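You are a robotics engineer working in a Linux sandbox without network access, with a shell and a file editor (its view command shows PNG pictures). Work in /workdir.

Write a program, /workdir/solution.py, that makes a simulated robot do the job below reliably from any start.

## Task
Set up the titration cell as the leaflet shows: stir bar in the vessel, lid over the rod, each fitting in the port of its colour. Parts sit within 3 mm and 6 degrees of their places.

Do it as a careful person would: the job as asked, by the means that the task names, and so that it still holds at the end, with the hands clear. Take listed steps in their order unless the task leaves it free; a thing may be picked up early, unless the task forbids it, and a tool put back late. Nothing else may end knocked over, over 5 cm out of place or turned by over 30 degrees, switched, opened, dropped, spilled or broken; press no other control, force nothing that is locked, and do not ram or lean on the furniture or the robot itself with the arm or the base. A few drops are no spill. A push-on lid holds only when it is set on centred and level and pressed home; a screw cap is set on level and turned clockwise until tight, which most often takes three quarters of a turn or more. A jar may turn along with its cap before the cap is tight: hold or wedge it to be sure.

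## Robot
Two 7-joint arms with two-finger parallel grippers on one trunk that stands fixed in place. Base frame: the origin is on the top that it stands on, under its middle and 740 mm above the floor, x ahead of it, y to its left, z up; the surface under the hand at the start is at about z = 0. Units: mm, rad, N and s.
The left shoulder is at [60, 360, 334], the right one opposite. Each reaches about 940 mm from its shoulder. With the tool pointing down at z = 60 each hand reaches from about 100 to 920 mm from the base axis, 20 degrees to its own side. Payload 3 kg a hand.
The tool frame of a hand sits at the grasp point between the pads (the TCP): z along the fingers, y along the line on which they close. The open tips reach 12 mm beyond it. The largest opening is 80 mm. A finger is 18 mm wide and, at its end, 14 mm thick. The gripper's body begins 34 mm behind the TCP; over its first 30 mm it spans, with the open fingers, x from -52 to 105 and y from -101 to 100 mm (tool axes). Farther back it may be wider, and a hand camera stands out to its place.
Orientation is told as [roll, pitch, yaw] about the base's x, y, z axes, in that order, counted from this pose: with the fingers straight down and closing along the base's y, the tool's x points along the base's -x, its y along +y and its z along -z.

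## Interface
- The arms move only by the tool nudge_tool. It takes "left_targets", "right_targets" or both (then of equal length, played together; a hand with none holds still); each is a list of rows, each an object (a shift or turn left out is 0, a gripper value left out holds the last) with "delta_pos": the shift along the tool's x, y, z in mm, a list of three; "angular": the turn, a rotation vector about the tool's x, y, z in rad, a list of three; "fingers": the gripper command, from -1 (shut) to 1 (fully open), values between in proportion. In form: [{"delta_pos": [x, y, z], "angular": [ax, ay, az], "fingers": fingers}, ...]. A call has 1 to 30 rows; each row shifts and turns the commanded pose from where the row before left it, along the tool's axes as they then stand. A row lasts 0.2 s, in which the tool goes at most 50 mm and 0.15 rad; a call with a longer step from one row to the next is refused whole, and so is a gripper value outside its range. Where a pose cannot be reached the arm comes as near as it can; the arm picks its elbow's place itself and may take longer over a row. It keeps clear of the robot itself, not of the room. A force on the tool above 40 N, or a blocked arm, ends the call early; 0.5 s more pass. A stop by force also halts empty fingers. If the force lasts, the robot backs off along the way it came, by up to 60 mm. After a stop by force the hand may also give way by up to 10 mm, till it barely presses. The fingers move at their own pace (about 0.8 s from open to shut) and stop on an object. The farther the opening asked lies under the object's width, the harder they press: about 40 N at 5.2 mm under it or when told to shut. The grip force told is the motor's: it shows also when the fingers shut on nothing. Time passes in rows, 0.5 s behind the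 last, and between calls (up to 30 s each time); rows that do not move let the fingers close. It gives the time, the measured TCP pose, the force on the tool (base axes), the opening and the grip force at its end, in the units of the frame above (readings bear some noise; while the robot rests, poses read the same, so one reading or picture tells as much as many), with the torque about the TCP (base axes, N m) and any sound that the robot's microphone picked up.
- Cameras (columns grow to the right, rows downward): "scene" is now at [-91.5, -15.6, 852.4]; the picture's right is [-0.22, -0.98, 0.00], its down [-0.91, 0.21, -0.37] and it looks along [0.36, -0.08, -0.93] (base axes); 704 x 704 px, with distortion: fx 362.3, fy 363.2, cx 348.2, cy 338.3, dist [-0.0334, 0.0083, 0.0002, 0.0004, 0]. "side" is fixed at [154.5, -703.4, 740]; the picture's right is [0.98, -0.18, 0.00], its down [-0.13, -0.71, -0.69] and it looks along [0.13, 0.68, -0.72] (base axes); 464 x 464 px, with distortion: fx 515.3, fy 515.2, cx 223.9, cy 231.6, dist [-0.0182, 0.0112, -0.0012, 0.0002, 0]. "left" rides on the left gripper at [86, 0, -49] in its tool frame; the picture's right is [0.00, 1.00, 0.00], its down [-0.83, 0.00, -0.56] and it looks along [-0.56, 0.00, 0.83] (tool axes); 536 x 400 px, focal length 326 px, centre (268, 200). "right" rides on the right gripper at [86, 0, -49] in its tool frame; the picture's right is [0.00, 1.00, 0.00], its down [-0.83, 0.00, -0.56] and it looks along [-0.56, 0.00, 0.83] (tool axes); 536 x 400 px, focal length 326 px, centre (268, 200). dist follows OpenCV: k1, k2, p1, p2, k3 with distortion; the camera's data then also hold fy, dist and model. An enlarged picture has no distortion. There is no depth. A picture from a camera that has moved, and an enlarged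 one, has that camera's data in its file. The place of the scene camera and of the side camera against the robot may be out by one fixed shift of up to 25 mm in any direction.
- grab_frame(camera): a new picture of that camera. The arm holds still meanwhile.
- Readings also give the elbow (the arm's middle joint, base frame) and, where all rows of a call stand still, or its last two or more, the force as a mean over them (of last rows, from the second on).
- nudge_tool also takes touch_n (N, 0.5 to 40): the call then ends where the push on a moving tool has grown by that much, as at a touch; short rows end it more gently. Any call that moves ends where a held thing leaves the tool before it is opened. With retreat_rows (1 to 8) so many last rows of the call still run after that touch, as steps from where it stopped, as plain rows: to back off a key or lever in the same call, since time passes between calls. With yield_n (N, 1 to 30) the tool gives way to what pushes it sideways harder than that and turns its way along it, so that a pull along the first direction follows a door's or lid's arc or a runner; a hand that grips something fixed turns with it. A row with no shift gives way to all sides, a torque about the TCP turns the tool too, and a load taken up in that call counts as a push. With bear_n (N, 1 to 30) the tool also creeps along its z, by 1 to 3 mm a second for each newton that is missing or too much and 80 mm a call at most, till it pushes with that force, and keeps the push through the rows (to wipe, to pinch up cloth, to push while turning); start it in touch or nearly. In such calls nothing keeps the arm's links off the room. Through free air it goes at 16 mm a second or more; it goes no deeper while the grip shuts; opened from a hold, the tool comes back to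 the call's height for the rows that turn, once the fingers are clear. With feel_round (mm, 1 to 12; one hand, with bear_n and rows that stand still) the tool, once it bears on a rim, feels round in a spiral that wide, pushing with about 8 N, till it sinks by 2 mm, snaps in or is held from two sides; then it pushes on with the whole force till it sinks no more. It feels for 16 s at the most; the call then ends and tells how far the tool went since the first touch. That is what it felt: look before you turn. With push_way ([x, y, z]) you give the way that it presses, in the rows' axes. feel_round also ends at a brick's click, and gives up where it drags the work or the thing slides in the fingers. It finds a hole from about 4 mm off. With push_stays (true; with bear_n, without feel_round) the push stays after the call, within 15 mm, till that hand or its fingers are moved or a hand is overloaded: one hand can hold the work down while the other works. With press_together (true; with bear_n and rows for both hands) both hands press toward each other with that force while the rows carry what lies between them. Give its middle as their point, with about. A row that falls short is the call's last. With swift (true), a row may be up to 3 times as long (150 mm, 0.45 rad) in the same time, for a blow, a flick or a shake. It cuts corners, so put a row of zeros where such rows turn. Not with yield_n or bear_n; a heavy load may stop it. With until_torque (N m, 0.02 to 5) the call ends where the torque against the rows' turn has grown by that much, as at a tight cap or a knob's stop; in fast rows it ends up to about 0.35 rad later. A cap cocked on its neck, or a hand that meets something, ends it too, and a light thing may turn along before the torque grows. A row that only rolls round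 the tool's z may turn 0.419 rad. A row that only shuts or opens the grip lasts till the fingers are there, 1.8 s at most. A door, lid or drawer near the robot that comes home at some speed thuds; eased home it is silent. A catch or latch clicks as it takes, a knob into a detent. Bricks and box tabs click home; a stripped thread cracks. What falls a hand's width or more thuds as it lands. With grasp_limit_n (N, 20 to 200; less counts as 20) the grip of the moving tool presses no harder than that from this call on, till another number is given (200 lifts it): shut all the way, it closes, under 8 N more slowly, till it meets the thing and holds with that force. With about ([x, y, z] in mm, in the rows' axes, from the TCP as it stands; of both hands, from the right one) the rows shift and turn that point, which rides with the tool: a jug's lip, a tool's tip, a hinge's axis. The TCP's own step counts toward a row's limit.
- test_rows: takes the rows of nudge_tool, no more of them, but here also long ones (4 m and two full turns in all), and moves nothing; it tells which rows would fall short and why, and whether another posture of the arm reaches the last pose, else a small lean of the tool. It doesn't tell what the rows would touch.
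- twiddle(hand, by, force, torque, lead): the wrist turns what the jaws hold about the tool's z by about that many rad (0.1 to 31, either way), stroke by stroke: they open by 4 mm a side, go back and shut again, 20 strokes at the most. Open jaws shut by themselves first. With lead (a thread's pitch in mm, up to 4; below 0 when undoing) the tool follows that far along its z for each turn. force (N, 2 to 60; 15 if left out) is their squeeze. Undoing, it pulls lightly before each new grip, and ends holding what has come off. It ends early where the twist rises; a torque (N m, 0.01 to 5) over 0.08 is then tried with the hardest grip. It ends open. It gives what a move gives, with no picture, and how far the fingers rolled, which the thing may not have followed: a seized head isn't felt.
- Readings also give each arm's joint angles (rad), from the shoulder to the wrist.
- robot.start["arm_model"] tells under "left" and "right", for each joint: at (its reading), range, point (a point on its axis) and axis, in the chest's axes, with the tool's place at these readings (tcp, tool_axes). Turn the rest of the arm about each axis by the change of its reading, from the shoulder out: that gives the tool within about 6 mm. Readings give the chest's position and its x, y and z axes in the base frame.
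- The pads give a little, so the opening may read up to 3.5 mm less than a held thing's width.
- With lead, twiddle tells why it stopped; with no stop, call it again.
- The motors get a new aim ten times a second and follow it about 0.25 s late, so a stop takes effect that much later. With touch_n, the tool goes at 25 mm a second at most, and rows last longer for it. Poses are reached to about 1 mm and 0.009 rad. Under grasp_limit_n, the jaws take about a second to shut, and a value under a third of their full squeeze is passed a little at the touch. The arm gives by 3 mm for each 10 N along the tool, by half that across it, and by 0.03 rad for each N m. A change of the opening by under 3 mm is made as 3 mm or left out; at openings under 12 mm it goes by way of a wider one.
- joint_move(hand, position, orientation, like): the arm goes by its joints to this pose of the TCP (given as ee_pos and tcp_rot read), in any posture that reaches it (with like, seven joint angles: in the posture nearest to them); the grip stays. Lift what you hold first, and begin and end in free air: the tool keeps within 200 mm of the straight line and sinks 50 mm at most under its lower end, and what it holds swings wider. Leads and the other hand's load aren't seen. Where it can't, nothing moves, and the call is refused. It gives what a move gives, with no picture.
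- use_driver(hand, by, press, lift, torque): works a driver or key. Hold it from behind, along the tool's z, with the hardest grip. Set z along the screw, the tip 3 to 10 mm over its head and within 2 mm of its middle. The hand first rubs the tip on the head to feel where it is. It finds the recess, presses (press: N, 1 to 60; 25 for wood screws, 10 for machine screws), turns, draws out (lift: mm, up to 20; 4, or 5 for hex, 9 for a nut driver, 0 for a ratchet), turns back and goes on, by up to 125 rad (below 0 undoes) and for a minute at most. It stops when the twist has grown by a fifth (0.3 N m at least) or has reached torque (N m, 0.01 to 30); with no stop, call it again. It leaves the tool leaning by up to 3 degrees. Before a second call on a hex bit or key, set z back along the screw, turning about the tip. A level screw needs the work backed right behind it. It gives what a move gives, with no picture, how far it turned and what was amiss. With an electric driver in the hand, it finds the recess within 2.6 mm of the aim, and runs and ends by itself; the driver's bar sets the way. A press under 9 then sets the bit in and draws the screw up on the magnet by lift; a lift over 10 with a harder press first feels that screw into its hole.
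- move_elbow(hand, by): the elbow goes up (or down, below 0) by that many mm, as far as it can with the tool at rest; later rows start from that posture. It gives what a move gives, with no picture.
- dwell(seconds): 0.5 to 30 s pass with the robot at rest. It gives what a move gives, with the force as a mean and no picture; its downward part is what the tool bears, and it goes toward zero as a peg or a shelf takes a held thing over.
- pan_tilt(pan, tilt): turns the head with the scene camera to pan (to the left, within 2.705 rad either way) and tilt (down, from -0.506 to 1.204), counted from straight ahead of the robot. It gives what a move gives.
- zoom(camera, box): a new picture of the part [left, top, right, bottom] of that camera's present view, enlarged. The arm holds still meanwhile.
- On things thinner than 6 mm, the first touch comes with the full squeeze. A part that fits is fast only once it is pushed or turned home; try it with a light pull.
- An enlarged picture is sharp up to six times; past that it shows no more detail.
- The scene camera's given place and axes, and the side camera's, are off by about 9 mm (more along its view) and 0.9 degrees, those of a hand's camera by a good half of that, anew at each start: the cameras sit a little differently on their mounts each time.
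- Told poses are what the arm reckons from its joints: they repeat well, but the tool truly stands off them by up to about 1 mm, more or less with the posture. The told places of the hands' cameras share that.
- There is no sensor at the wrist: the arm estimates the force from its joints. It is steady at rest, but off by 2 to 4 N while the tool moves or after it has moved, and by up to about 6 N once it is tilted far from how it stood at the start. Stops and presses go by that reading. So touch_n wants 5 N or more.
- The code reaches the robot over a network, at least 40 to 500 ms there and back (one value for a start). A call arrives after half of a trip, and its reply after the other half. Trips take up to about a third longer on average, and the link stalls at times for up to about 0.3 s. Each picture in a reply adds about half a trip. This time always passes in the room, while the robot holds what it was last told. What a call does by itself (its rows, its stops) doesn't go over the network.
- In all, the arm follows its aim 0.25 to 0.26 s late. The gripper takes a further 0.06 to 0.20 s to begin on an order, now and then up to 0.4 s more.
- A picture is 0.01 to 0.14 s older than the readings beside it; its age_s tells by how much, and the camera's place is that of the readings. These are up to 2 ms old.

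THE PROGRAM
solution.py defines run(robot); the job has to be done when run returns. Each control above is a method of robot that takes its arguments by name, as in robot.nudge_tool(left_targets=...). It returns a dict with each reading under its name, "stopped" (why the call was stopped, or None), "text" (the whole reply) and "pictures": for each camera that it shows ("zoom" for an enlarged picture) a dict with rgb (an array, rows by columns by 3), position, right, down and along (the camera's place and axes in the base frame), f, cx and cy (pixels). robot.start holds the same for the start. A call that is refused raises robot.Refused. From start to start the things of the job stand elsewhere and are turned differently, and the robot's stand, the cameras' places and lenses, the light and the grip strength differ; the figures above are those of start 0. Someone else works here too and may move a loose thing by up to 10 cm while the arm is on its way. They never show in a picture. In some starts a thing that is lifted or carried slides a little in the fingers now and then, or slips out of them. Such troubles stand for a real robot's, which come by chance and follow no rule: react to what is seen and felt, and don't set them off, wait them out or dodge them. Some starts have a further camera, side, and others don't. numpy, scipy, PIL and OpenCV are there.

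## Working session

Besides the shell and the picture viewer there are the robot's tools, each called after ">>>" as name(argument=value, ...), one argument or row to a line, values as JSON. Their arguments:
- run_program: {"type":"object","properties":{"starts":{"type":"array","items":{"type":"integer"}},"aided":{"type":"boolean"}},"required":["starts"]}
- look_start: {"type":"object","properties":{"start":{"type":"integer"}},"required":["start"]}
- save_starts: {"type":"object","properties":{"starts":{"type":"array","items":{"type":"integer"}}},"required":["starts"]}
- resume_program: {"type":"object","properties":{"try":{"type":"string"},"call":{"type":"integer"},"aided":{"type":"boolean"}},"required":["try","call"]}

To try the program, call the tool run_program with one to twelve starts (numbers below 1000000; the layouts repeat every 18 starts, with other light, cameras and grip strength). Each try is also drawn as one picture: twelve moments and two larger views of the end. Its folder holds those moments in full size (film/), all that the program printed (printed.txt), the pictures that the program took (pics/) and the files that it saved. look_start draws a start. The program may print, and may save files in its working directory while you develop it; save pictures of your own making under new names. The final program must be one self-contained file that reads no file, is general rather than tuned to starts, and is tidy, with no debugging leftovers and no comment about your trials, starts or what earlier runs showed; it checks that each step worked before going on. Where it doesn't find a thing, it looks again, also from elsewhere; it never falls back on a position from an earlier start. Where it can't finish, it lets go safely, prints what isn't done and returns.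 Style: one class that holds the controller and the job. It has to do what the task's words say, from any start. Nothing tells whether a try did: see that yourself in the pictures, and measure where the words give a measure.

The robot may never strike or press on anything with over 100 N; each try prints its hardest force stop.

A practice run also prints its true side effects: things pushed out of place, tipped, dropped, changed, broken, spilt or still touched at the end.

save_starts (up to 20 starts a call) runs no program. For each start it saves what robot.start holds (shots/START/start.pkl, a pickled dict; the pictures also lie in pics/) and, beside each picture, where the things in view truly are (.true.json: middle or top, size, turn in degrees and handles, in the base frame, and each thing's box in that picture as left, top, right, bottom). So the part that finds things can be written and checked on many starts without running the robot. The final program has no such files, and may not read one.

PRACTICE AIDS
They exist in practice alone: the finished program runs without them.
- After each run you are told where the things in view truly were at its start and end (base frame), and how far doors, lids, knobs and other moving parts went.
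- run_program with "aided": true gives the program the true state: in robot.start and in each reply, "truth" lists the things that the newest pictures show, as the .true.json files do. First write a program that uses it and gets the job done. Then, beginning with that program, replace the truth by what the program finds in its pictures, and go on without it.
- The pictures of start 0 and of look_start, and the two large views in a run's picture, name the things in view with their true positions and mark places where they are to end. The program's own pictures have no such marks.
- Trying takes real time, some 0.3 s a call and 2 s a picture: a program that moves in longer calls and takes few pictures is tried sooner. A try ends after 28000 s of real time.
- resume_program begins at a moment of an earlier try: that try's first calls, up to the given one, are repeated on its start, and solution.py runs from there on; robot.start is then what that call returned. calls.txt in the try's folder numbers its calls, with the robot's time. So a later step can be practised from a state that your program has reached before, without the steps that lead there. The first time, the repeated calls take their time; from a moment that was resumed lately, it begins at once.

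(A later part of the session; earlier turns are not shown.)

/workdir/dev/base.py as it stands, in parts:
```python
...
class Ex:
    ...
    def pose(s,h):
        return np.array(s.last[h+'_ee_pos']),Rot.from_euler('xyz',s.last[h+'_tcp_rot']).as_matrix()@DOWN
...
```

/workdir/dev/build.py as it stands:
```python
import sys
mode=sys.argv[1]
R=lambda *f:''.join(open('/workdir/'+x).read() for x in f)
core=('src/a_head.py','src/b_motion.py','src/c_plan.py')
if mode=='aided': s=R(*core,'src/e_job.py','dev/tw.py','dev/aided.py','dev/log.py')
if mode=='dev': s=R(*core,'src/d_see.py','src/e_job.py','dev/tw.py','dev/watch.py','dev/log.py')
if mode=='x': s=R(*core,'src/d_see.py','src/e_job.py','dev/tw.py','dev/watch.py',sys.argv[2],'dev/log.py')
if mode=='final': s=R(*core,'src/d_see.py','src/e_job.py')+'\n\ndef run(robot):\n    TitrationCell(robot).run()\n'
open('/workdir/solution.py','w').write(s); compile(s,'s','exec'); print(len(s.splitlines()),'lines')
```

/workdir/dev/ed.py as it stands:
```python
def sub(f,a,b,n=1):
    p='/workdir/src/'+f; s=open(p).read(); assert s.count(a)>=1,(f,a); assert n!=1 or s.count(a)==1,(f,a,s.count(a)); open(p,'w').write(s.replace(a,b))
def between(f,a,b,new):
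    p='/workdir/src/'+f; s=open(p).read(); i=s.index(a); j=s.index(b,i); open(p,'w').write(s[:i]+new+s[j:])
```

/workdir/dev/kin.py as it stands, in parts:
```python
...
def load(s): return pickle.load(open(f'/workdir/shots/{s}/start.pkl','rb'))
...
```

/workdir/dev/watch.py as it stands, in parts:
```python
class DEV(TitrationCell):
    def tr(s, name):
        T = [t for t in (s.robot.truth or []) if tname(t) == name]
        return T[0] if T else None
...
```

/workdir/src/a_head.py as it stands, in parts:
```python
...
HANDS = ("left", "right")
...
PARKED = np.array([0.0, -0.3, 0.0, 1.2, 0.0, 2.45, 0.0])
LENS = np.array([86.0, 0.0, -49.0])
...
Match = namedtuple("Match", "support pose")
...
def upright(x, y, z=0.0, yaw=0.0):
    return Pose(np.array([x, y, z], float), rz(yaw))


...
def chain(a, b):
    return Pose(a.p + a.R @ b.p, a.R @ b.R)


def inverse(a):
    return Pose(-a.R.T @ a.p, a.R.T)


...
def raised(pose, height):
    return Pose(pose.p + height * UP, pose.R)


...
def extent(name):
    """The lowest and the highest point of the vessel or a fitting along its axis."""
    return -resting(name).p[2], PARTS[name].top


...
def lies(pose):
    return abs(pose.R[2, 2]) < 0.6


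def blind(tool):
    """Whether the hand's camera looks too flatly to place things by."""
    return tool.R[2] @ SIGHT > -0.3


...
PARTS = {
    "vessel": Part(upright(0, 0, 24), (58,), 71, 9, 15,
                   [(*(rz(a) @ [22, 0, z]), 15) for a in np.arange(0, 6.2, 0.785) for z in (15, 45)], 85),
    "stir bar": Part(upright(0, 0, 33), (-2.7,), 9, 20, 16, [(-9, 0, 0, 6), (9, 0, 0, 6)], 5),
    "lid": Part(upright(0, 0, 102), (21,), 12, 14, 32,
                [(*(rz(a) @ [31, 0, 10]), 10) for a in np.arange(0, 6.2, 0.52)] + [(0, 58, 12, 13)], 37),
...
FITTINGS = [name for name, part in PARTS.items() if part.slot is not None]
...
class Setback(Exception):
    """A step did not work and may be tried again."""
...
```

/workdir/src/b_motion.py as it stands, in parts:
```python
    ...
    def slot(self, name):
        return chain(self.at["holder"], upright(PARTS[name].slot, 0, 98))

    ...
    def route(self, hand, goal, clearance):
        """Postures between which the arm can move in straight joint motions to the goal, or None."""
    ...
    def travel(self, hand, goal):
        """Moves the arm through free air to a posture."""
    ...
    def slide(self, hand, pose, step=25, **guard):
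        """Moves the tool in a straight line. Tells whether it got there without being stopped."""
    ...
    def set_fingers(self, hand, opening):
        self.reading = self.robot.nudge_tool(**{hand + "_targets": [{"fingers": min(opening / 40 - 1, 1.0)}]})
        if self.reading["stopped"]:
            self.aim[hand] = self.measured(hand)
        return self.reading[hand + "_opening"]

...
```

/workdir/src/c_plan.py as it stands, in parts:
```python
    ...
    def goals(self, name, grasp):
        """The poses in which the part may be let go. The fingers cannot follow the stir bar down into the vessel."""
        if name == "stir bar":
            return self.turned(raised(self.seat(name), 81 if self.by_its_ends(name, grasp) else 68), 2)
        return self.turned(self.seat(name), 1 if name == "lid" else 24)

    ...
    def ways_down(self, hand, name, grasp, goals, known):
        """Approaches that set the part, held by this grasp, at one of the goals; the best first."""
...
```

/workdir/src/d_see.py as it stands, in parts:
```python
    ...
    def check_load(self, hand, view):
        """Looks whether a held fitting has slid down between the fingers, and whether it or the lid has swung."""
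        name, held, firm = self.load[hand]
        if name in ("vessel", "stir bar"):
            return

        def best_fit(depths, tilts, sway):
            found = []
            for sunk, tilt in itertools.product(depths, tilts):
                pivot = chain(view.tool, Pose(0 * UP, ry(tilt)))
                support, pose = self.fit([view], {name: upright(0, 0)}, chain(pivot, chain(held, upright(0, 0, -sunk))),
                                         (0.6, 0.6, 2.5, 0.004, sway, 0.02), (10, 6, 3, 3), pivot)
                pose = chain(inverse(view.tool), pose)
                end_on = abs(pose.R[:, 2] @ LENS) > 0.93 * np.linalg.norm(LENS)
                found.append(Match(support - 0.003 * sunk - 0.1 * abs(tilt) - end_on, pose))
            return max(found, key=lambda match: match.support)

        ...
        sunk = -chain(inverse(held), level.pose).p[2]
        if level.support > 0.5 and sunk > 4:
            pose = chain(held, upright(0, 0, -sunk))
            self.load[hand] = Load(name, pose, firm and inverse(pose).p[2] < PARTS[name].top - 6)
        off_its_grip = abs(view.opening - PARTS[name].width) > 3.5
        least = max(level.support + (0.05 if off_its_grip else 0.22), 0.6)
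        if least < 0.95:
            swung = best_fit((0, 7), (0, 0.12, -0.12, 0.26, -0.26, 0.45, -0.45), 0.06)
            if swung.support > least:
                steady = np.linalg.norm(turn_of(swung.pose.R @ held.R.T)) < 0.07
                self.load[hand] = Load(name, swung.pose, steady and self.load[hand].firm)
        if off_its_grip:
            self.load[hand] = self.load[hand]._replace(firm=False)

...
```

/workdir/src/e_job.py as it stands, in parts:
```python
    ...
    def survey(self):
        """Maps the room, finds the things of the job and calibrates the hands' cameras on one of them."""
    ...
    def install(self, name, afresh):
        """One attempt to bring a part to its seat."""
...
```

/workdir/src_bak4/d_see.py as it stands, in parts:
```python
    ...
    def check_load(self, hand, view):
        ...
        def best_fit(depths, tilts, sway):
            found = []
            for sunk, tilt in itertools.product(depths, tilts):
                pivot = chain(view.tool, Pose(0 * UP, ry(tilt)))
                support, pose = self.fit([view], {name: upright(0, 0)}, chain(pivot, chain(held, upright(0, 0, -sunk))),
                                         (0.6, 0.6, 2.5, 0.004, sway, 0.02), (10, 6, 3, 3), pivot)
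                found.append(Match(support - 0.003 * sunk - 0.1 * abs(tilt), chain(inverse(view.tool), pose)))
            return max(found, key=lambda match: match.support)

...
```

```bash
cd /workdir/dev && cat > ae2.py <<'EOF'
from ed import *
sub('d_see.py','''                pose = chain(inverse(view.tool), pose)
                end_on = abs(pose.R[:, 2] @ LENS) > 0.93 * np.linalg.norm(LENS)
                found.append(Match(support - 0.003 * sunk - 0.1 * abs(tilt) - end_on, pose))
''','''                found.append(Match(support - 0.003 * sunk - 0.1 * abs(tilt), chain(inverse(view.tool), pose)))
''')
sub('d_see.py','''            if swung.support > least:
''','''            end_on = name in FITTINGS and abs(swung.pose.R[:, 2] @ LENS) > 0.93 * np.linalg.norm(LENS)
            if swung.support > least and not end_on:
''')
sub('d_see.py','''        """Looks whether a held fitting has slid down between the fingers, and whether it or the lid has swung."""''','''        """Looks whether a held fitting has slid down between the fingers, and whether it or the lid has swung.
        A fitting that is seen end on does not show its swing."""''')
EOF
python3 ae2.py; cat > fall2.py <<'EOF'

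class DEV(DEV):
    """test rig: lets two fittings go once each, to practise picking them up"""
    def centre_bar(s): pass
    def fetch(s, name):
        hand = super().fetch(name)
        if hand and name in s.todo:
            s.todo.remove(name); s.fell.add(name); rng = s.rig
            if PARTS[name].depth < 20 and rng.random() < .5:
                s.slide(hand, raised(chain(s.slot(name), inverse(s.load[hand].pose)), rng.uniform(45, 90)), 10)
            else:
                way = s.ways_down(hand, name, inverse(s.load[hand].pose), s.goals(name, None), {})[0]
                s.travel(HANDS[hand == 'left'], PARKED)
                nodes = s.route(hand, way.above, 24) or s.route(hand, way.above, 10); k = rng.uniform(.1, .8) * (len(nodes) - 1)
                s.travel(hand, nodes[int(k)] + (k % 1) * (nodes[int(k) + 1] - nodes[int(k)]))
            s.set_fingers(hand, 60); s.load[hand] = None
            s.slide(hand, raised(s.aim[hand], 40))
            raise Setback('LET GO')
        return hand
    def find_fallen(s, name, view):
        r = super().find_fallen(name, view)
        if r:
            t = s.tr(name); p = s.at[name]; mid = chain(p, upright(0, 0, np.mean(extent(name)))).p
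            print('found', name, mid.round(), 'pitch %.1f' % np.degrees(np.arcsin(p.R[2, 2])), t and ((mid - t['centre']).round(1), t['tilt']), 'call', len(s.robot.log))
        return r
    def plan(s, name):
        r = super().plan(name)
        if name in s.loose: print('plan', 'R' if r.spot and lies(r.spot) else 'H' if r.spot else 'S', '%.2f' % (np.pi / 2 - np.arccos(-r.grasp.R[2, 2])), 'blind' * int(blind(r.grasp)), 'c%.0f w%.0f' % (r.cost, r.opening))
        return r
    def assemble(s):
        s.fell = set(); s.rig = np.random.default_rng(int(abs(s.reading['left_ee_pos'][0]) * 10))
        s.todo = [str(s.rig.choice(['sleeve', 'stopper', 'drying tube'])), str(s.rig.choice(['temperature probe', 'dosing tip', 'electrode']))]
        real = sys.stdout; sys.stdout = open('rig.txt', 'w'); res = []
        try:
            s.survey()
            for name in PARTS:
                fails = 0
                for attempt in range(12):
                    if attempt % 4 == 0: s.refused.clear()
                    try: s.install(name, attempt % 2 == 0)
                    except Setback as e: print(f"{name}: {e}", len(s.robot.log)); fails += 'no arm' in str(e); last = str(e)
                    if name in s.done or s.missed.count(name) > 0 or fails > 0: break
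                if name in s.fell: res.append('%s:%s' % (name[:4], attempt + 1 if name in s.done else last[-14:]))
                if name not in s.done and name in ('vessel', 'lid', 'stir bar') or not s.todo: break
        finally:
            sys.stdout.close(); sys.stdout = real; print(*res)
EOF
cd .. && python3 dev/build.py x dev/fall2.py
```

```text
1715 lines
```

>>> run_program(
  starts=[148,149,150,151,152,153,154,155,156,157,158,159],
  aided=true,
)

```text
start 148: the program ran to its end; ended at 0 s after 0 calls; force stops 0; side effects: none; picture: runs/028_start148/film.png
truly, at the start (base frame, mm): cell stand middle [408.0, 224.0, 70.0], turned 58.0 degrees; titration vessel middle [166.0, 515.0, 43.0], turned 152.0 degrees; long stir bar middle [158.0, 675.0, 5.0], turned -1.0 degrees; cell lid middle [324.0, 493.0, 19.0], turned -138.0 degrees; electrode sleeve middle [236.0, 327.0, 98.0], turned -91.0 degrees; glass electrode middle [233.0, 167.0, 79.0], turned -91.0 degrees; dosing tip middle [234.0, 247.0, 81.0], turned -91.0 degrees; temperature probe middle [233.0, 207.0, 83.0], turned -91.0 degrees; drying tube middle [232.0, 127.0, 117.0], turned -91.0 degrees; port stopper middle [235.0, 287.0, 107.0], turned -91.0 degrees; leaflet middle [619.0, 394.0, 133.0], turned -91.0 degrees; keeper disc middle [418.0, -125.0, 12.0], turned -90.0 degrees; fitting holder middle [234.0, 227.0, 49.0], turned -91.0 degrees
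truly, at the end (base frame, mm): cell stand middle [408.0, 224.0, 70.0], turned 58.0 degrees; titration vessel middle [166.0, 515.0, 43.0], turned 152.0 degrees; long stir bar middle [158.0, 675.0, 5.0], turned -1.0 degrees; cell lid middle [324.0, 493.0, 19.0], turned -138.0 degrees; electrode sleeve middle [236.0, 327.0, 98.0], turned -91.0 degrees; glass electrode middle [233.0, 167.0, 79.0], turned -91.0 degrees; dosing tip middle [234.0, 247.0, 81.0], turned -91.0 degrees; temperature probe middle [233.0, 207.0, 83.0], turned -91.0 degrees; drying tube middle [232.0, 127.0, 117.0], turned -91.0 degrees; port stopper middle [235.0, 287.0, 107.0], turned -91.0 degrees; leaflet middle [619.0, 394.0, 133.0], turned -91.0 degrees; keeper disc middle [418.0, -125.0, 12.0], turned -90.0 degrees; fitting holder middle [234.0, 227.0, 49.0], turned -91.0 degrees
Traceback (most recent call last):
  File "solution.py", line 1712, in run
    try: cell.run()
         ~~~~~~~~^^
  File "solution.py", line 1577, in run
    self.assemble()
    ~~~~~~~~~~~~~^^
  File "solution.py", line 1665, in assemble
    real = sys.stdout; sys.stdout = open('rig.txt', 'w'); res = []
           ^^^
NameError: name 'sys' is not defined. Did you forget to import 'sys'?
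Traceback (most recent call last):
  File "solution.py", line 1712, in run
    try: cell.run()
         ~~~~~~~~^^
  File "solution.py", line 1577, in run
    self.assemble()
    ~~~~~~~~~~~~~^^
  File "solution.py", line 1665, in assemble
    real = sys.stdout; sys.stdout = open('rig.txt', 'w'); res = []
           ^^^
NameError: name 'sys' is not defined. Did you forget to import 'sys'?

t 0 calls 0 pics 0 cpu 0

start 149: the program ran to its end; ended at 0 s after 0 calls; force stops 0; side effects: none; picture: runs/028_start149/film.png
truly, at the start (base frame, mm): cell stand middle [409.0, -1.0, 70.0], turned 48.0 degrees; titration vessel middle [381.0, 205.0, 43.0], turned 90.0 degrees; long stir bar middle [306.0, 193.0, 5.0], turned 22.0 degrees; cell lid middle [182.0, 179.0, 19.0], turned -117.0 degrees; electrode sleeve middle [172.0, -52.0, 98.0], turned -98.0 degrees; glass electrode middle [151.0, -210.0, 79.0], turned -98.0 degrees; dosing tip middle [161.0, -131.0, 81.0], turned -98.0 degrees; temperature probe middle [156.0, -171.0, 83.0], turned -98.0 degrees; drying tube middle [145.0, -250.0, 117.0], turned -98.0 degrees; port stopper middle [167.0, -91.0, 107.0], turned -98.0 degrees; leaflet middle [622.0, -50.0, 133.0], turned -90.0 degrees; keeper disc middle [418.0, -525.0, 12.0], turned -90.0 degrees; slotted carrier middle [273.0, -525.0, 18.0], turned -90.0 degrees; leaflet middle [622.0, -690.0, 133.0], turned -90.0 degrees
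truly, at the end (base frame, mm): cell stand middle [409.0, -1.0, 70.0], turned 48.0 degrees; titration vessel middle [381.0, 205.0, 43.0], turned 90.0 degrees; long stir bar middle [306.0, 193.0, 5.0], turned 22.0 degrees; cell lid middle [182.0, 179.0, 19.0], turned -117.0 degrees; electrode sleeve middle [172.0, -52.0, 98.0], turned -98.0 degrees; glass electrode middle [151.0, -210.0, 79.0], turned -98.0 degrees; dosing tip middle [161.0, -131.0, 81.0], turned -98.0 degrees; temperature probe middle [156.0, -171.0, 83.0], turned -98.0 degrees; drying tube middle [145.0, -250.0, 117.0], turned -98.0 degrees; port stopper middle [167.0, -91.0, 107.0], turned -98.0 degrees; leaflet middle [622.0, -50.0, 133.0], turned -90.0 degrees; keeper disc middle [418.0, -525.0, 12.0], turned -90.0 degrees; slotted carrier middle [273.0, -525.0, 18.0], turned -90.0 degrees; leaflet middle [622.0, -690.0, 133.0], turned -90.0 degrees
Traceback (most recent call last):
  File "solution.py", line 1712, in run
    try: cell.run()
         ~~~~~~~~^^
  File "solution.py", line 1577, in run
    self.assemble()
    ~~~~~~~~~~~~~^^
  File "solution.py", line 1665, in assemble
    real = sys.stdout; sys.stdout = open('rig.txt', 'w'); res = []
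           ^^^
NameError: name 'sys' is not defined. Did you forget to import 'sys'?
Traceback (most recent call last):
  File "solution.py", line 1712, in run
    try: cell.run()
         ~~~~~~~~^^
  File "solution.py", line 1577, in run
    self.assemble()
    ~~~~~~~~~~~~~^^
  File "solution.py", line 1665, in assemble
    real = sys.stdout; sys.stdout = open('rig.txt', 'w'); res = []
           ^^^
NameError: name 'sys' is not defined. Did you forget to import 'sys'?

t 0 calls 0 pics 0 cpu 0

start 150: the program ran to its end; ended at 0 s after 0 calls; force stops 0; side effects: none; picture: runs/028_start150/film.png
truly, at the start (base frame, mm): cell stand middle [315.0, 125.0, 70.0], turned -126.0 degrees; titration vessel middle [459.0, 354.0, 43.0], turned 89.0 degrees; long stir bar middle [162.0, 135.0, 5.0], turned 172.0 degrees; cell lid middle [265.0, 440.0, 19.0], turned -164.0 degrees; electrode sleeve middle [256.0, -8.0, 98.0], turned -88.0 degrees; glass electrode middle [261.0, -167.0, 79.0], turned -88.0 degrees; dosing tip middle [258.0, -87.0, 81.0], turned -88.0 degrees; temperature probe middle [260.0, -127.0, 83.0], turned -88.0 degrees; drying tube middle [263.0, -207.0, 117.0], turned -88.0 degrees; port stopper middle [257.0, -48.0, 107.0], turned -88.0 degrees; leaflet middle [582.0, -35.0, 133.0], turned -95.0 degrees; keeper disc middle [418.0, -425.0, 12.0], turned -90.0 degrees
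truly, at the end (base frame, mm): cell stand middle [315.0, 125.0, 70.0], turned -126.0 degrees; titration vessel middle [459.0, 354.0, 43.0], turned 89.0 degrees; long stir bar middle [162.0, 135.0, 5.0], turned 172.0 degrees; cell lid middle [265.0, 440.0, 19.0], turned -164.0 degrees; electrode sleeve middle [256.0, -8.0, 98.0], turned -88.0 degrees; glass electrode middle [261.0, -167.0, 79.0], turned -88.0 degrees; dosing tip middle [258.0, -87.0, 81.0], turned -88.0 degrees; temperature probe middle [260.0, -127.0, 83.0], turned -88.0 degrees; drying tube middle [263.0, -207.0, 117.0], turned -88.0 degrees; port stopper middle [257.0, -48.0, 107.0], turned -88.0 degrees; leaflet middle [582.0, -35.0, 133.0], turned -95.0 degrees; keeper disc middle [418.0, -425.0, 12.0], turned -90.0 degrees
Traceback (most recent call last):
  File "solution.py", line 1712, in run
    try: cell.run()
         ~~~~~~~~^^
  File "solution.py", line 1577, in run
    self.assemble()
    ~~~~~~~~~~~~~^^
  File "solution.py", line 1665, in assemble
    real = sys.stdout; sys.stdout = open('rig.txt', 'w'); res = []
           ^^^
NameError: name 'sys' is not defined. Did you forget to import 'sys'?
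Traceback (most recent call last):
  File "solution.py", line 1712, in run
    try: cell.run()
         ~~~~~~~~^^
  File "solution.py", line 1577, in run
    self.assemble()
    ~~~~~~~~~~~~~^^
  File "solution.py", line 1665, in assemble
    real = sys.stdout; sys.stdout = open('rig.txt', 'w'); res = []
           ^^^
NameError: name 'sys' is not defined. Did you forget to import 'sys'?

t 0 calls 0 pics 0 cpu 0

start 151: the program ran to its end; ended at 0 s after 0 calls; force stops 0; side effects: none; picture: runs/028_start151/film.png
truly, at the start (base frame, mm): cell stand middle [308.0, 71.0, 70.0], turned -6.0 degrees; titration vessel middle [29.0, 112.0, 43.0], turned -49.0 degrees; long stir bar middle [463.0, 237.0, 5.0], turned -81.0 degrees; cell lid middle [310.0, 272.0, 19.0], turned 44.0 degrees; electrode sleeve middle [302.0, -100.0, 98.0], turned -67.0 degrees; glass electrode middle [364.0, -248.0, 79.0], turned -67.0 degrees; dosing tip middle [333.0, -174.0, 81.0], turned -67.0 degrees; temperature probe middle [348.0, -211.0, 83.0], turned -67.0 degrees; drying tube middle [379.0, -284.0, 117.0], turned -67.0 degrees; port stopper middle [317.0, -137.0, 107.0], turned -67.0 degrees; leaflet middle [565.0, -38.0, 133.0], turned -92.0 degrees; fitting holder middle [340.0, -192.0, 49.0], turned -67.0 degrees
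truly, at the end (base frame, mm): cell stand middle [308.0, 71.0, 70.0], turned -6.0 degrees; titration vessel middle [29.0, 112.0, 43.0], turned -49.0 degrees; long stir bar middle [463.0, 237.0, 5.0], turned -81.0 degrees; cell lid middle [310.0, 272.0, 19.0], turned 44.0 degrees; electrode sleeve middle [302.0, -100.0, 98.0], turned -67.0 degrees; glass electrode middle [364.0, -248.0, 79.0], turned -67.0 degrees; dosing tip middle [333.0, -174.0, 81.0], turned -67.0 degrees; temperature probe middle [348.0, -211.0, 83.0], turned -67.0 degrees; drying tube middle [379.0, -284.0, 117.0], turned -67.0 degrees; port stopper middle [317.0, -137.0, 107.0], turned -67.0 degrees; leaflet middle [565.0, -38.0, 133.0], turned -92.0 degrees; fitting holder middle [340.0, -192.0, 49.0], turned -67.0 degrees
Traceback (most recent call last):
  File "solution.py", line 1712, in run
    try: cell.run()
         ~~~~~~~~^^
  File "solution.py", line 1577, in run
    self.assemble()
    ~~~~~~~~~~~~~^^
  File "solution.py", line 1665, in assemble
    real = sys.stdout; sys.stdout = open('rig.txt', 'w'); res = []
           ^^^
NameError: name 'sys' is not defined. Did you forget to import 'sys'?
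Traceback (most recent call last):
  File "solution.py", line 1712, in run
    try: cell.run()
         ~~~~~~~~^^
  File "solution.py", line 1577, in run
    self.assemble()
    ~~~~~~~~~~~~~^^
  File "solution.py", line 1665, in assemble
    real = sys.stdout; sys.stdout = open('rig.txt', 'w'); res = []
           ^^^
NameError: name 'sys' is not defined. Did you forget to import 'sys'?

t 0 calls 0 pics 0 cpu 0

start 152: the program ran to its end; ended at 0 s after 0 calls; force stops 0; side effects: none; picture: runs/028_start152/film.png
truly, at the start (base frame, mm): cell stand middle [380.0, 46.0, 70.0], turned -98.0 degrees; titration vessel middle [150.0, 65.0, 43.0], turned 38.0 degrees; long stir bar middle [194.0, 282.0, 5.0], turned 6.0 degrees; cell lid middle [343.0, 212.0, 19.0], turned 140.0 degrees; electrode sleeve middle [233.0, -62.0, 98.0], turned -120.0 degrees; glass electrode middle [154.0, -202.0, 79.0], turned -120.0 degrees; dosing tip middle [193.0, -132.0, 81.0], turned -120.0 degrees; temperature probe middle [174.0, -167.0, 83.0], turned -120.0 degrees; drying tube middle [134.0, -236.0, 117.0], turned -120.0 degrees; port stopper middle [213.0, -97.0, 107.0], turned -120.0 degrees; leaflet middle [593.0, 116.0, 133.0], turned -84.0 degrees; keeper disc middle [418.0, -425.0, 12.0], turned -90.0 degrees; leaflet middle [622.0, -590.0, 133.0], turned -90.0 degrees
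truly, at the end (base frame, mm): cell stand middle [380.0, 46.0, 70.0], turned -98.0 degrees; titration vessel middle [150.0, 65.0, 43.0], turned 38.0 degrees; long stir bar middle [194.0, 282.0, 5.0], turned 6.0 degrees; cell lid middle [343.0, 212.0, 19.0], turned 140.0 degrees; electrode sleeve middle [233.0, -62.0, 98.0], turned -120.0 degrees; glass electrode middle [154.0, -202.0, 79.0], turned -120.0 degrees; dosing tip middle [193.0, -132.0, 81.0], turned -120.0 degrees; temperature probe middle [174.0, -167.0, 83.0], turned -120.0 degrees; drying tube middle [134.0, -236.0, 117.0], turned -120.0 degrees; port stopper middle [213.0, -97.0, 107.0], turned -120.0 degrees; leaflet middle [593.0, 116.0, 133.0], turned -84.0 degrees; keeper disc middle [418.0, -425.0, 12.0], turned -90.0 degrees; leaflet middle [622.0, -590.0, 133.0], turned -90.0 degrees
Traceback (most recent call last):
  File "solution.py", line 1712, in run
    try: cell.run()
         ~~~~~~~~^^
  File "solution.py", line 1577, in run
    self.assemble()
    ~~~~~~~~~~~~~^^
  File "solution.py", line 1665, in assemble
    real = sys.stdout; sys.stdout = open('rig.txt', 'w'); res = []
           ^^^
NameError: name 'sys' is not defined. Did you forget to import 'sys'?
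Traceback (most recent call last):
  File "solution.py", line 1712, in run
    try: cell.run()
         ~~~~~~~~^^
  File "solution.py", line 1577, in run
    self.assemble()
    ~~~~~~~~~~~~~^^
  File "solution.py", line 1665, in assemble
    real = sys.stdout; sys.stdout = open('rig.txt', 'w'); res = []
           ^^^
NameError: name 'sys' is not defined. Did you forget to import 'sys'?

t 0 calls 0 pics 0 cpu 0

start 153: the program ran to its end; ended at 0 s after 0 calls; force stops 0; side effects: none; picture: runs/028_start153/film.png
truly, at the start (base frame, mm): cell stand middle [394.0, 381.0, 70.0], turned 45.0 degrees; titration vessel middle [421.0, 671.0, 43.0], turned 171.0 degrees; electrode sleeve middle [211.0, 238.0, 98.0], turned -118.0 degrees; glass electrode middle [137.0, 96.0, 79.0], turned -118.0 degrees; dosing tip middle [174.0, 167.0, 81.0], turned -118.0 degrees; temperature probe middle [156.0, 131.0, 83.0], turned -118.0 degrees; drying tube middle [118.0, 60.0, 117.0], turned -118.0 degrees; port stopper middle [193.0, 202.0, 107.0], turned -118.0 degrees; leaflet middle [622.0, -290.0, 133.0], turned -90.0 degrees; leaflet middle [622.0, 350.0, 133.0], turned -90.0 degrees; keeper disc middle [418.0, -125.0, 12.0], turned -90.0 degrees
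truly, at the end (base frame, mm): cell stand middle [394.0, 381.0, 70.0], turned 45.0 degrees; titration vessel middle [421.0, 671.0, 43.0], turned 171.0 degrees; electrode sleeve middle [211.0, 238.0, 98.0], turned -118.0 degrees; glass electrode middle [137.0, 96.0, 79.0], turned -118.0 degrees; dosing tip middle [174.0, 167.0, 81.0], turned -118.0 degrees; temperature probe middle [156.0, 131.0, 83.0], turned -118.0 degrees; drying tube middle [118.0, 60.0, 117.0], turned -118.0 degrees; port stopper middle [193.0, 202.0, 107.0], turned -118.0 degrees; leaflet middle [622.0, -290.0, 133.0], turned -90.0 degrees; leaflet middle [622.0, 350.0, 133.0], turned -90.0 degrees; keeper disc middle [418.0, -125.0, 12.0], turned -90.0 degrees
Traceback (most recent call last):
  File "solution.py", line 1712, in run
    try: cell.run()
         ~~~~~~~~^^
  File "solution.py", line 1577, in run
    self.assemble()
    ~~~~~~~~~~~~~^^
  File "solution.py", line 1665, in assemble
    real = sys.stdout; sys.stdout = open('rig.txt', 'w'); res = []
           ^^^
NameError: name 'sys' is not defined. Did you forget to import 'sys'?
Traceback (most recent call last):
  File "solution.py", line 1712, in run
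    try: cell.run()
         ~~~~~~~~^^
  File "solution.py", line 1577, in run
    self.assemble()
    ~~~~~~~~~~~~~^^
  File "solution.py", line 1665, in assemble
    real = sys.stdout; sys.stdout = open('rig.txt', 'w'); res = []
           ^^^
NameError: name 'sys' is not defined. Did you forget to import 'sys'?

t 0 calls 0 pics 0 cpu 0

start 154: the program ran to its end; ended at 0 s after 0 calls; force stops 0; side effects: none; picture: runs/028_start154/film.png
truly, at the start (base frame, mm): cell stand middle [224.0, 149.0, 70.0], turned 151.0 degrees; titration vessel middle [441.0, 148.0, 43.0], turned 111.0 degrees; long stir bar middle [371.0, 424.0, 5.0], turned 172.0 degrees; cell lid middle [205.0, 343.0, 19.0], turned -46.0 degrees; electrode sleeve middle [131.0, -46.0, 98.0], turned -57.0 degrees; glass electrode middle [218.0, -180.0, 79.0], turned -57.0 degrees; dosing tip middle [175.0, -113.0, 81.0], turned -57.0 degrees; temperature probe middle [196.0, -147.0, 83.0], turned -57.0 degrees; drying tube middle [240.0, -214.0, 117.0], turned -57.0 degrees; port stopper middle [153.0, -80.0, 107.0], turned -57.0 degrees; leaflet middle [620.0, 94.0, 133.0], turned -90.0 degrees
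truly, at the end (base frame, mm): cell stand middle [224.0, 149.0, 70.0], turned 151.0 degrees; titration vessel middle [441.0, 148.0, 43.0], turned 111.0 degrees; long stir bar middle [371.0, 424.0, 5.0], turned 172.0 degrees; cell lid middle [205.0, 343.0, 19.0], turned -46.0 degrees; electrode sleeve middle [131.0, -46.0, 98.0], turned -57.0 degrees; glass electrode middle [218.0, -180.0, 79.0], turned -57.0 degrees; dosing tip middle [175.0, -113.0, 81.0], turned -57.0 degrees; temperature probe middle [196.0, -147.0, 83.0], turned -57.0 degrees; drying tube middle [240.0, -214.0, 117.0], turned -57.0 degrees; port stopper middle [153.0, -80.0, 107.0], turned -57.0 degrees; leaflet middle [620.0, 94.0, 133.0], turned -90.0 degrees
Traceback (most recent call last):
  File "solution.py", line 1712, in run
    try: cell.run()
         ~~~~~~~~^^
  File "solution.py", line 1577, in run
    self.assemble()
    ~~~~~~~~~~~~~^^
  File "solution.py", line 1665, in assemble
    real = sys.stdout; sys.stdout = open('rig.txt', 'w'); res = []
           ^^^
NameError: name 'sys' is not defined. Did you forget to import 'sys'?
Traceback (most recent call last):
  File "solution.py", line 1712, in run
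    try: cell.run()
         ~~~~~~~~^^
  File "solution.py", line 1577, in run
    self.assemble()
    ~~~~~~~~~~~~~^^
  File "solution.py", line 1665, in assemble
    real = sys.stdout; sys.stdout = open('rig.txt', 'w'); res = []
           ^^^
NameError: name 'sys' is not defined. Did you forget to import 'sys'?

t 0 calls 0 pics 0 cpu 0

start 155: the program ran to its end; ended at 0 s after 0 calls; force stops 0; side effects: none; picture: runs/028_start155/film.png
truly, at the start (base frame, mm): cell stand middle [247.0, 62.0, 70.0], turned -78.0 degrees; titration vessel middle [404.0, 79.0, 43.0], turned -171.0 degrees; long stir bar middle [430.0, 201.0, 5.0], turned -114.0 degrees; cell lid middle [388.0, 365.0, 19.0], turned 168.0 degrees; electrode sleeve middle [291.0, -74.0, 98.0], turned -60.0 degrees; glass electrode middle [372.0, -212.0, 79.0], turned -60.0 degrees; dosing tip middle [331.0, -143.0, 81.0], turned -60.0 degrees; temperature probe middle [352.0, -177.0, 83.0], turned -60.0 degrees; drying tube middle [392.0, -246.0, 117.0], turned -60.0 degrees; port stopper middle [311.0, -108.0, 107.0], turned -60.0 degrees; leaflet middle [606.0, 3.0, 133.0], turned -86.0 degrees; fitting holder middle [342.0, -160.0, 49.0], turned -60.0 degrees; keeper disc middle [418.0, -425.0, 12.0], turned -90.0 degrees
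truly, at the end (base frame, mm): cell stand middle [247.0, 62.0, 70.0], turned -78.0 degrees; titration vessel middle [404.0, 79.0, 43.0], turned -171.0 degrees; long stir bar middle [430.0, 201.0, 5.0], turned -114.0 degrees; cell lid middle [388.0, 365.0, 19.0], turned 168.0 degrees; electrode sleeve middle [291.0, -74.0, 98.0], turned -60.0 degrees; glass electrode middle [372.0, -212.0, 79.0], turned -60.0 degrees; dosing tip middle [331.0, -143.0, 81.0], turned -60.0 degrees; temperature probe middle [352.0, -177.0, 83.0], turned -60.0 degrees; drying tube middle [392.0, -246.0, 117.0], turned -60.0 degrees; port stopper middle [311.0, -108.0, 107.0], turned -60.0 degrees; leaflet middle [606.0, 3.0, 133.0], turned -86.0 degrees; fitting holder middle [342.0, -160.0, 49.0], turned -60.0 degrees; keeper disc middle [418.0, -425.0, 12.0], turned -90.0 degrees
Traceback (most recent call last):
  File "solution.py", line 1712, in run
    try: cell.run()
         ~~~~~~~~^^
  File "solution.py", line 1577, in run
    self.assemble()
    ~~~~~~~~~~~~~^^
  File "solution.py", line 1665, in assemble
    real = sys.stdout; sys.stdout = open('rig.txt', 'w'); res = []
           ^^^
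NameError: name 'sys' is not defined. Did you forget to import 'sys'?
Traceback (most recent call last):
  File "solution.py", line 1712, in run
    try: cell.run()
         ~~~~~~~~^^
  File "solution.py", line 1577, in run
    self.assemble()
    ~~~~~~~~~~~~~^^
  File "solution.py", line 1665, in assemble
    real = sys.stdout; sys.stdout = open('rig.txt', 'w'); res = []
           ^^^
NameError: name 'sys' is not defined. Did you forget to import 'sys'?

t 0 calls 0 pics 0 cpu 0

start 156: the program ran to its end; ended at 0 s after 0 calls; force stops 0; side effects: none; picture: runs/028_start156/film.png
truly, at the start (base frame, mm): cell stand middle [409.0, -4.0, 70.0], turned -137.0 degrees; titration vessel middle [257.0, 170.0, 43.0], turned -135.0 degrees; long stir bar middle [461.0, 277.0, 5.0], turned -33.0 degrees; cell lid middle [415.0, 381.0, 19.0], turned -114.0 degrees; electrode sleeve middle [141.0, 36.0, 98.0], turned -84.0 degrees; glass electrode middle [158.0, -124.0, 79.0], turned -84.0 degrees; dosing tip middle [149.0, -44.0, 81.0], turned -84.0 degrees; temperature probe middle [154.0, -84.0, 83.0], turned -84.0 degrees; drying tube middle [162.0, -163.0, 117.0], turned -84.0 degrees; port stopper middle [145.0, -4.0, 107.0], turned -84.0 degrees; leaflet middle [615.0, 149.0, 133.0], turned -90.0 degrees; leaflet middle [622.0, -490.0, 133.0], turned -90.0 degrees; keeper disc middle [418.0, -325.0, 12.0], turned -90.0 degrees
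truly, at the end (base frame, mm): cell stand middle [409.0, -4.0, 70.0], turned -137.0 degrees; titration vessel middle [257.0, 170.0, 43.0], turned -135.0 degrees; long stir bar middle [461.0, 277.0, 5.0], turned -33.0 degrees; cell lid middle [415.0, 381.0, 19.0], turned -114.0 degrees; electrode sleeve middle [141.0, 36.0, 98.0], turned -84.0 degrees; glass electrode middle [158.0, -124.0, 79.0], turned -84.0 degrees; dosing tip middle [149.0, -44.0, 81.0], turned -84.0 degrees; temperature probe middle [154.0, -84.0, 83.0], turned -84.0 degrees; drying tube middle [162.0, -163.0, 117.0], turned -84.0 degrees; port stopper middle [145.0, -4.0, 107.0], turned -84.0 degrees; leaflet middle [615.0, 149.0, 133.0], turned -90.0 degrees; leaflet middle [622.0, -490.0, 133.0], turned -90.0 degrees; keeper disc middle [418.0, -325.0, 12.0], turned -90.0 degrees
Traceback (most recent call last):
  File "solution.py", line 1712, in run
    try: cell.run()
         ~~~~~~~~^^
  File "solution.py", line 1577, in run
    self.assemble()
    ~~~~~~~~~~~~~^^
  File "solution.py", line 1665, in assemble
    real = sys.stdout; sys.stdout = open('rig.txt', 'w'); res = []
           ^^^
NameError: name 'sys' is not defined. Did you forget to import 'sys'?
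Traceback (most recent call last):
  File "solution.py", line 1712, in run
    try: cell.run()
         ~~~~~~~~^^
  File "solution.py", line 1577, in run
    self.assemble()
    ~~~~~~~~~~~~~^^
  File "solution.py", line 1665, in assemble
    real = sys.stdout; sys.stdout = open('rig.txt', 'w'); res = []
           ^^^
NameError: name 'sys' is not defined. Did you forget to import 'sys'?

t 0 calls 0 pics 0 cpu 0

start 157: the program ran to its end; ended at 0 s after 0 calls; force stops 0; side effects: none; picture: runs/028_start157/film.png
truly, at the start (base frame, mm): cell stand middle [416.0, -11.0, 70.0], turned 0.0 degrees; titration vessel middle [246.0, 65.0, 43.0], turned 122.0 degrees; long stir bar middle [344.0, 93.0, 5.0], turned -120.0 degrees; cell lid middle [388.0, 357.0, 19.0], turned -48.0 degrees; electrode sleeve middle [218.0, -100.0, 98.0], turned -97.0 degrees; glass electrode middle [200.0, -259.0, 79.0], turned -97.0 degrees; dosing tip middle [209.0, -179.0, 81.0], turned -97.0 degrees; temperature probe middle [204.0, -219.0, 83.0], turned -97.0 degrees; drying tube middle [195.0, -298.0, 117.0], turned -97.0 degrees; port stopper middle [214.0, -139.0, 107.0], turned -97.0 degrees; leaflet middle [603.0, 83.0, 133.0], turned -89.0 degrees; keeper disc middle [418.0, -475.0, 12.0], turned -90.0 degrees; slotted carrier middle [273.0, -475.0, 18.0], turned -90.0 degrees; leaflet middle [622.0, -640.0, 133.0], turned -90.0 degrees; fitting holder middle [207.0, -199.0, 49.0], turned -97.0 degrees
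truly, at the end (base frame, mm): cell stand middle [416.0, -11.0, 70.0], turned 0.0 degrees; titration vessel middle [246.0, 65.0, 43.0], turned 122.0 degrees; long stir bar middle [344.0, 93.0, 5.0], turned -120.0 degrees; cell lid middle [388.0, 357.0, 19.0], turned -48.0 degrees; electrode sleeve middle [218.0, -100.0, 98.0], turned -97.0 degrees; glass electrode middle [200.0, -259.0, 79.0], turned -97.0 degrees; dosing tip middle [209.0, -179.0, 81.0], turned -97.0 degrees; temperature probe middle [204.0, -219.0, 83.0], turned -97.0 degrees; drying tube middle [195.0, -298.0, 117.0], turned -97.0 degrees; port stopper middle [214.0, -139.0, 107.0], turned -97.0 degrees; leaflet middle [603.0, 83.0, 133.0], turned -89.0 degrees; keeper disc middle [418.0, -475.0, 12.0], turned -90.0 degrees; slotted carrier middle [273.0, -475.0, 18.0], turned -90.0 degrees; leaflet middle [622.0, -640.0, 133.0], turned -90.0 degrees; fitting holder middle [207.0, -199.0, 49.0], turned -97.0 degrees
Traceback (most recent call last):
  File "solution.py", line 1712, in run
    try: cell.run()
         ~~~~~~~~^^
  File "solution.py", line 1577, in run
    self.assemble()
    ~~~~~~~~~~~~~^^
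  File "solution.py", line 1665, in assemble
    real = sys.stdout; sys.stdout = open('rig.txt', 'w'); res = []
           ^^^
NameError: name 'sys' is not defined. Did you forget to import 'sys'?
Traceback (most recent call last):
  File "solution.py", line 1712, in run
    try: cell.run()
         ~~~~~~~~^^
  File "solution.py", line 1577, in run
    self.assemble()
    ~~~~~~~~~~~~~^^
  File "solution.py", line 1665, in assemble
    real = sys.stdout; sys.stdout = open('rig.txt', 'w'); res = []
           ^^^
NameError: name 'sys' is not defined. Did you forget to import 'sys'?

t 0 calls 0 pics 0 cpu 0

start 158: the program ran to its end; ended at 0 s after 0 calls; force stops 0; side effects: none; picture: runs/028_start158/film.png
truly, at the start (base frame, mm): cell stand middle [174.0, 198.0, 70.0], turned -130.0 degrees; titration vessel middle [317.0, 423.0, 43.0], turned -172.0 degrees; long stir bar middle [468.0, 370.0, 5.0], turned 71.0 degrees; cell lid middle [352.0, 293.0, 19.0], turned -95.0 degrees; electrode sleeve middle [275.0, 16.0, 98.0], turned -75.0 degrees; glass electrode middle [316.0, -138.0, 79.0], turned -75.0 degrees; dosing tip middle [296.0, -61.0, 81.0], turned -75.0 degrees; temperature probe middle [306.0, -100.0, 83.0], turned -75.0 degrees; drying tube middle [327.0, -177.0, 117.0], turned -75.0 degrees; port stopper middle [286.0, -22.0, 107.0], turned -75.0 degrees; leaflet middle [622.0, 150.0, 133.0], turned -90.0 degrees; fitting holder middle [301.0, -80.0, 49.0], turned -75.0 degrees
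truly, at the end (base frame, mm): cell stand middle [174.0, 198.0, 70.0], turned -130.0 degrees; titration vessel middle [317.0, 423.0, 43.0], turned -172.0 degrees; long stir bar middle [468.0, 370.0, 5.0], turned 71.0 degrees; cell lid middle [352.0, 293.0, 19.0], turned -95.0 degrees; electrode sleeve middle [275.0, 16.0, 98.0], turned -75.0 degrees; glass electrode middle [316.0, -138.0, 79.0], turned -75.0 degrees; dosing tip middle [296.0, -61.0, 81.0], turned -75.0 degrees; temperature probe middle [306.0, -100.0, 83.0], turned -75.0 degrees; drying tube middle [327.0, -177.0, 117.0], turned -75.0 degrees; port stopper middle [286.0, -22.0, 107.0], turned -75.0 degrees; leaflet middle [622.0, 150.0, 133.0], turned -90.0 degrees; fitting holder middle [301.0, -80.0, 49.0], turned -75.0 degrees
Traceback (most recent call last):
  File "solution.py", line 1712, in run
    try: cell.run()
         ~~~~~~~~^^
  File "solution.py", line 1577, in run
    self.assemble()
    ~~~~~~~~~~~~~^^
  File "solution.py", line 1665, in assemble
    real = sys.stdout; sys.stdout = open('rig.txt', 'w'); res = []
           ^^^
NameError: name 'sys' is not defined. Did you forget to import 'sys'?
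Traceback (most recent call last):
  File "solution.py", line 1712, in run
    try: cell.run()
         ~~~~~~~~^^
  File "solution.py", line 1577, in run
    self.assemble()
    ~~~~~~~~~~~~~^^
  File "solution.py", line 1665, in assemble
    real = sys.stdout; sys.stdout = open('rig.txt', 'w'); res = []
           ^^^
NameError: name 'sys' is not defined. Did you forget to import 'sys'?

t 0 calls 0 pics 0 cpu 0

start 159: the program ran to its end; ended at 0 s after 0 calls; force stops 0; side effects: none; picture: runs/028_start159/film.png
truly, at the start (base frame, mm): cell stand middle [414.0, 196.0, 70.0], turned -54.0 degrees; titration vessel middle [209.0, 253.0, 43.0], turned 2.0 degrees; long stir bar middle [466.0, 422.0, 5.0], turned -20.0 degrees; cell lid middle [133.0, 490.0, 19.0], turned 119.0 degrees; electrode sleeve middle [224.0, 116.0, 98.0], turned -84.0 degrees; glass electrode middle [239.0, -43.0, 79.0], turned -84.0 degrees; dosing tip middle [232.0, 36.0, 81.0], turned -84.0 degrees; temperature probe middle [235.0, -3.0, 83.0], turned -84.0 degrees; drying tube middle [243.0, -83.0, 117.0], turned -84.0 degrees; port stopper middle [228.0, 76.0, 107.0], turned -84.0 degrees; leaflet middle [622.0, 250.0, 133.0], turned -90.0 degrees; fitting holder middle [233.0, 17.0, 49.0], turned -84.0 degrees; keeper disc middle [418.0, -225.0, 12.0], turned -90.0 degrees
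truly, at the end (base frame, mm): cell stand middle [414.0, 196.0, 70.0], turned -54.0 degrees; titration vessel middle [209.0, 253.0, 43.0], turned 2.0 degrees; long stir bar middle [466.0, 422.0, 5.0], turned -20.0 degrees; cell lid middle [133.0, 490.0, 19.0], turned 119.0 degrees; electrode sleeve middle [224.0, 116.0, 98.0], turned -84.0 degrees; glass electrode middle [239.0, -43.0, 79.0], turned -84.0 degrees; dosing tip middle [232.0, 36.0, 81.0], turned -84.0 degrees; temperature probe middle [235.0, -3.0, 83.0], turned -84.0 degrees; drying tube middle [243.0, -83.0, 117.0], turned -84.0 degrees; port stopper middle [228.0, 76.0, 107.0], turned -84.0 degrees; leaflet middle [622.0, 250.0, 133.0], turned -90.0 degrees; fitting holder middle [233.0, 17.0, 49.0], turned -84.0 degrees; keeper disc middle [418.0, -225.0, 12.0], turned -90.0 degrees
Traceback (most recent call last):
  File "solution.py", line 1712, in run
    try: cell.run()
         ~~~~~~~~^^
  File "solution.py", line 1577, in run
    self.assemble()
    ~~~~~~~~~~~~~^^
  File "solution.py", line 1665, in assemble
    real = sys.stdout; sys.stdout = open('rig.txt', 'w'); res = []
           ^^^
NameError: name 'sys' is not defined. Did you forget to import 'sys'?
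Traceback (most recent call last):
  File "solution.py", line 1712, in run
    try: cell.run()
         ~~~~~~~~^^
  File "solution.py", line 1577, in run
    self.assemble()
    ~~~~~~~~~~~~~^^
  File "solution.py", line 1665, in assemble
    real = sys.stdout; sys.stdout = open('rig.txt', 'w'); res = []
           ^^^
NameError: name 'sys' is not defined. Did you forget to import 'sys'?

t 0 calls 0 pics 0 cpu 0
```

```bash
cd /workdir && sed -i '1s/^/import sys\n/' dev/fall2.py && python3 dev/build.py x dev/fall2.py && cat > dev/names.py <<'EOF'
import ast,builtins,sys,symtable,re
src=open(sys.argv[1] if len(sys.argv)>1 else '/workdir/solution.py').read()
top=symtable.symtable(src,'s','exec'); known={s.get_name() for s in top.get_symbols() if s.is_assigned() or s.is_imported() or s.is_namespace()}|set(dir(builtins))
def walk(t):
    for s in t.get_symbols():
        if s.is_referenced() and s.is_global() and s.get_name() not in known: print('undefined',s.get_name(),'in',t.get_name())
    for c in t.get_children(): walk(c)
walk(top)
tree=ast.parse(src)
attrs={n.attr for n in ast.walk(tree) if isinstance(n,ast.Attribute) and isinstance(n.value,ast.Name) and n.value.id=='self' and isinstance(n.ctx,ast.Load)}
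defs={n.name for n in ast.walk(tree) if isinstance(n,ast.FunctionDef)}|{n.attr for n in ast.walk(tree) if isinstance(n,ast.Attribute) and isinstance(n.ctx,ast.Store)}
print('no such attr',attrs-defs)
print('once only',[n for n in (known-set(dir(builtins)))|defs if len(re.findall(r'\b'+n+r'\b',src))<2])
print('long',[i+1 for i,l in enumerate(src.splitlines()) if len(l)>120][:12])
EOF
python3 dev/names.py
```

```text
1716 lines
no such attr set()
once only ['room_of', '__getattr__']
long [1590, 1600, 1601, 1612, 1617, 1647, 1657, 1661, 1665, 1674, 1686, 1700]
```

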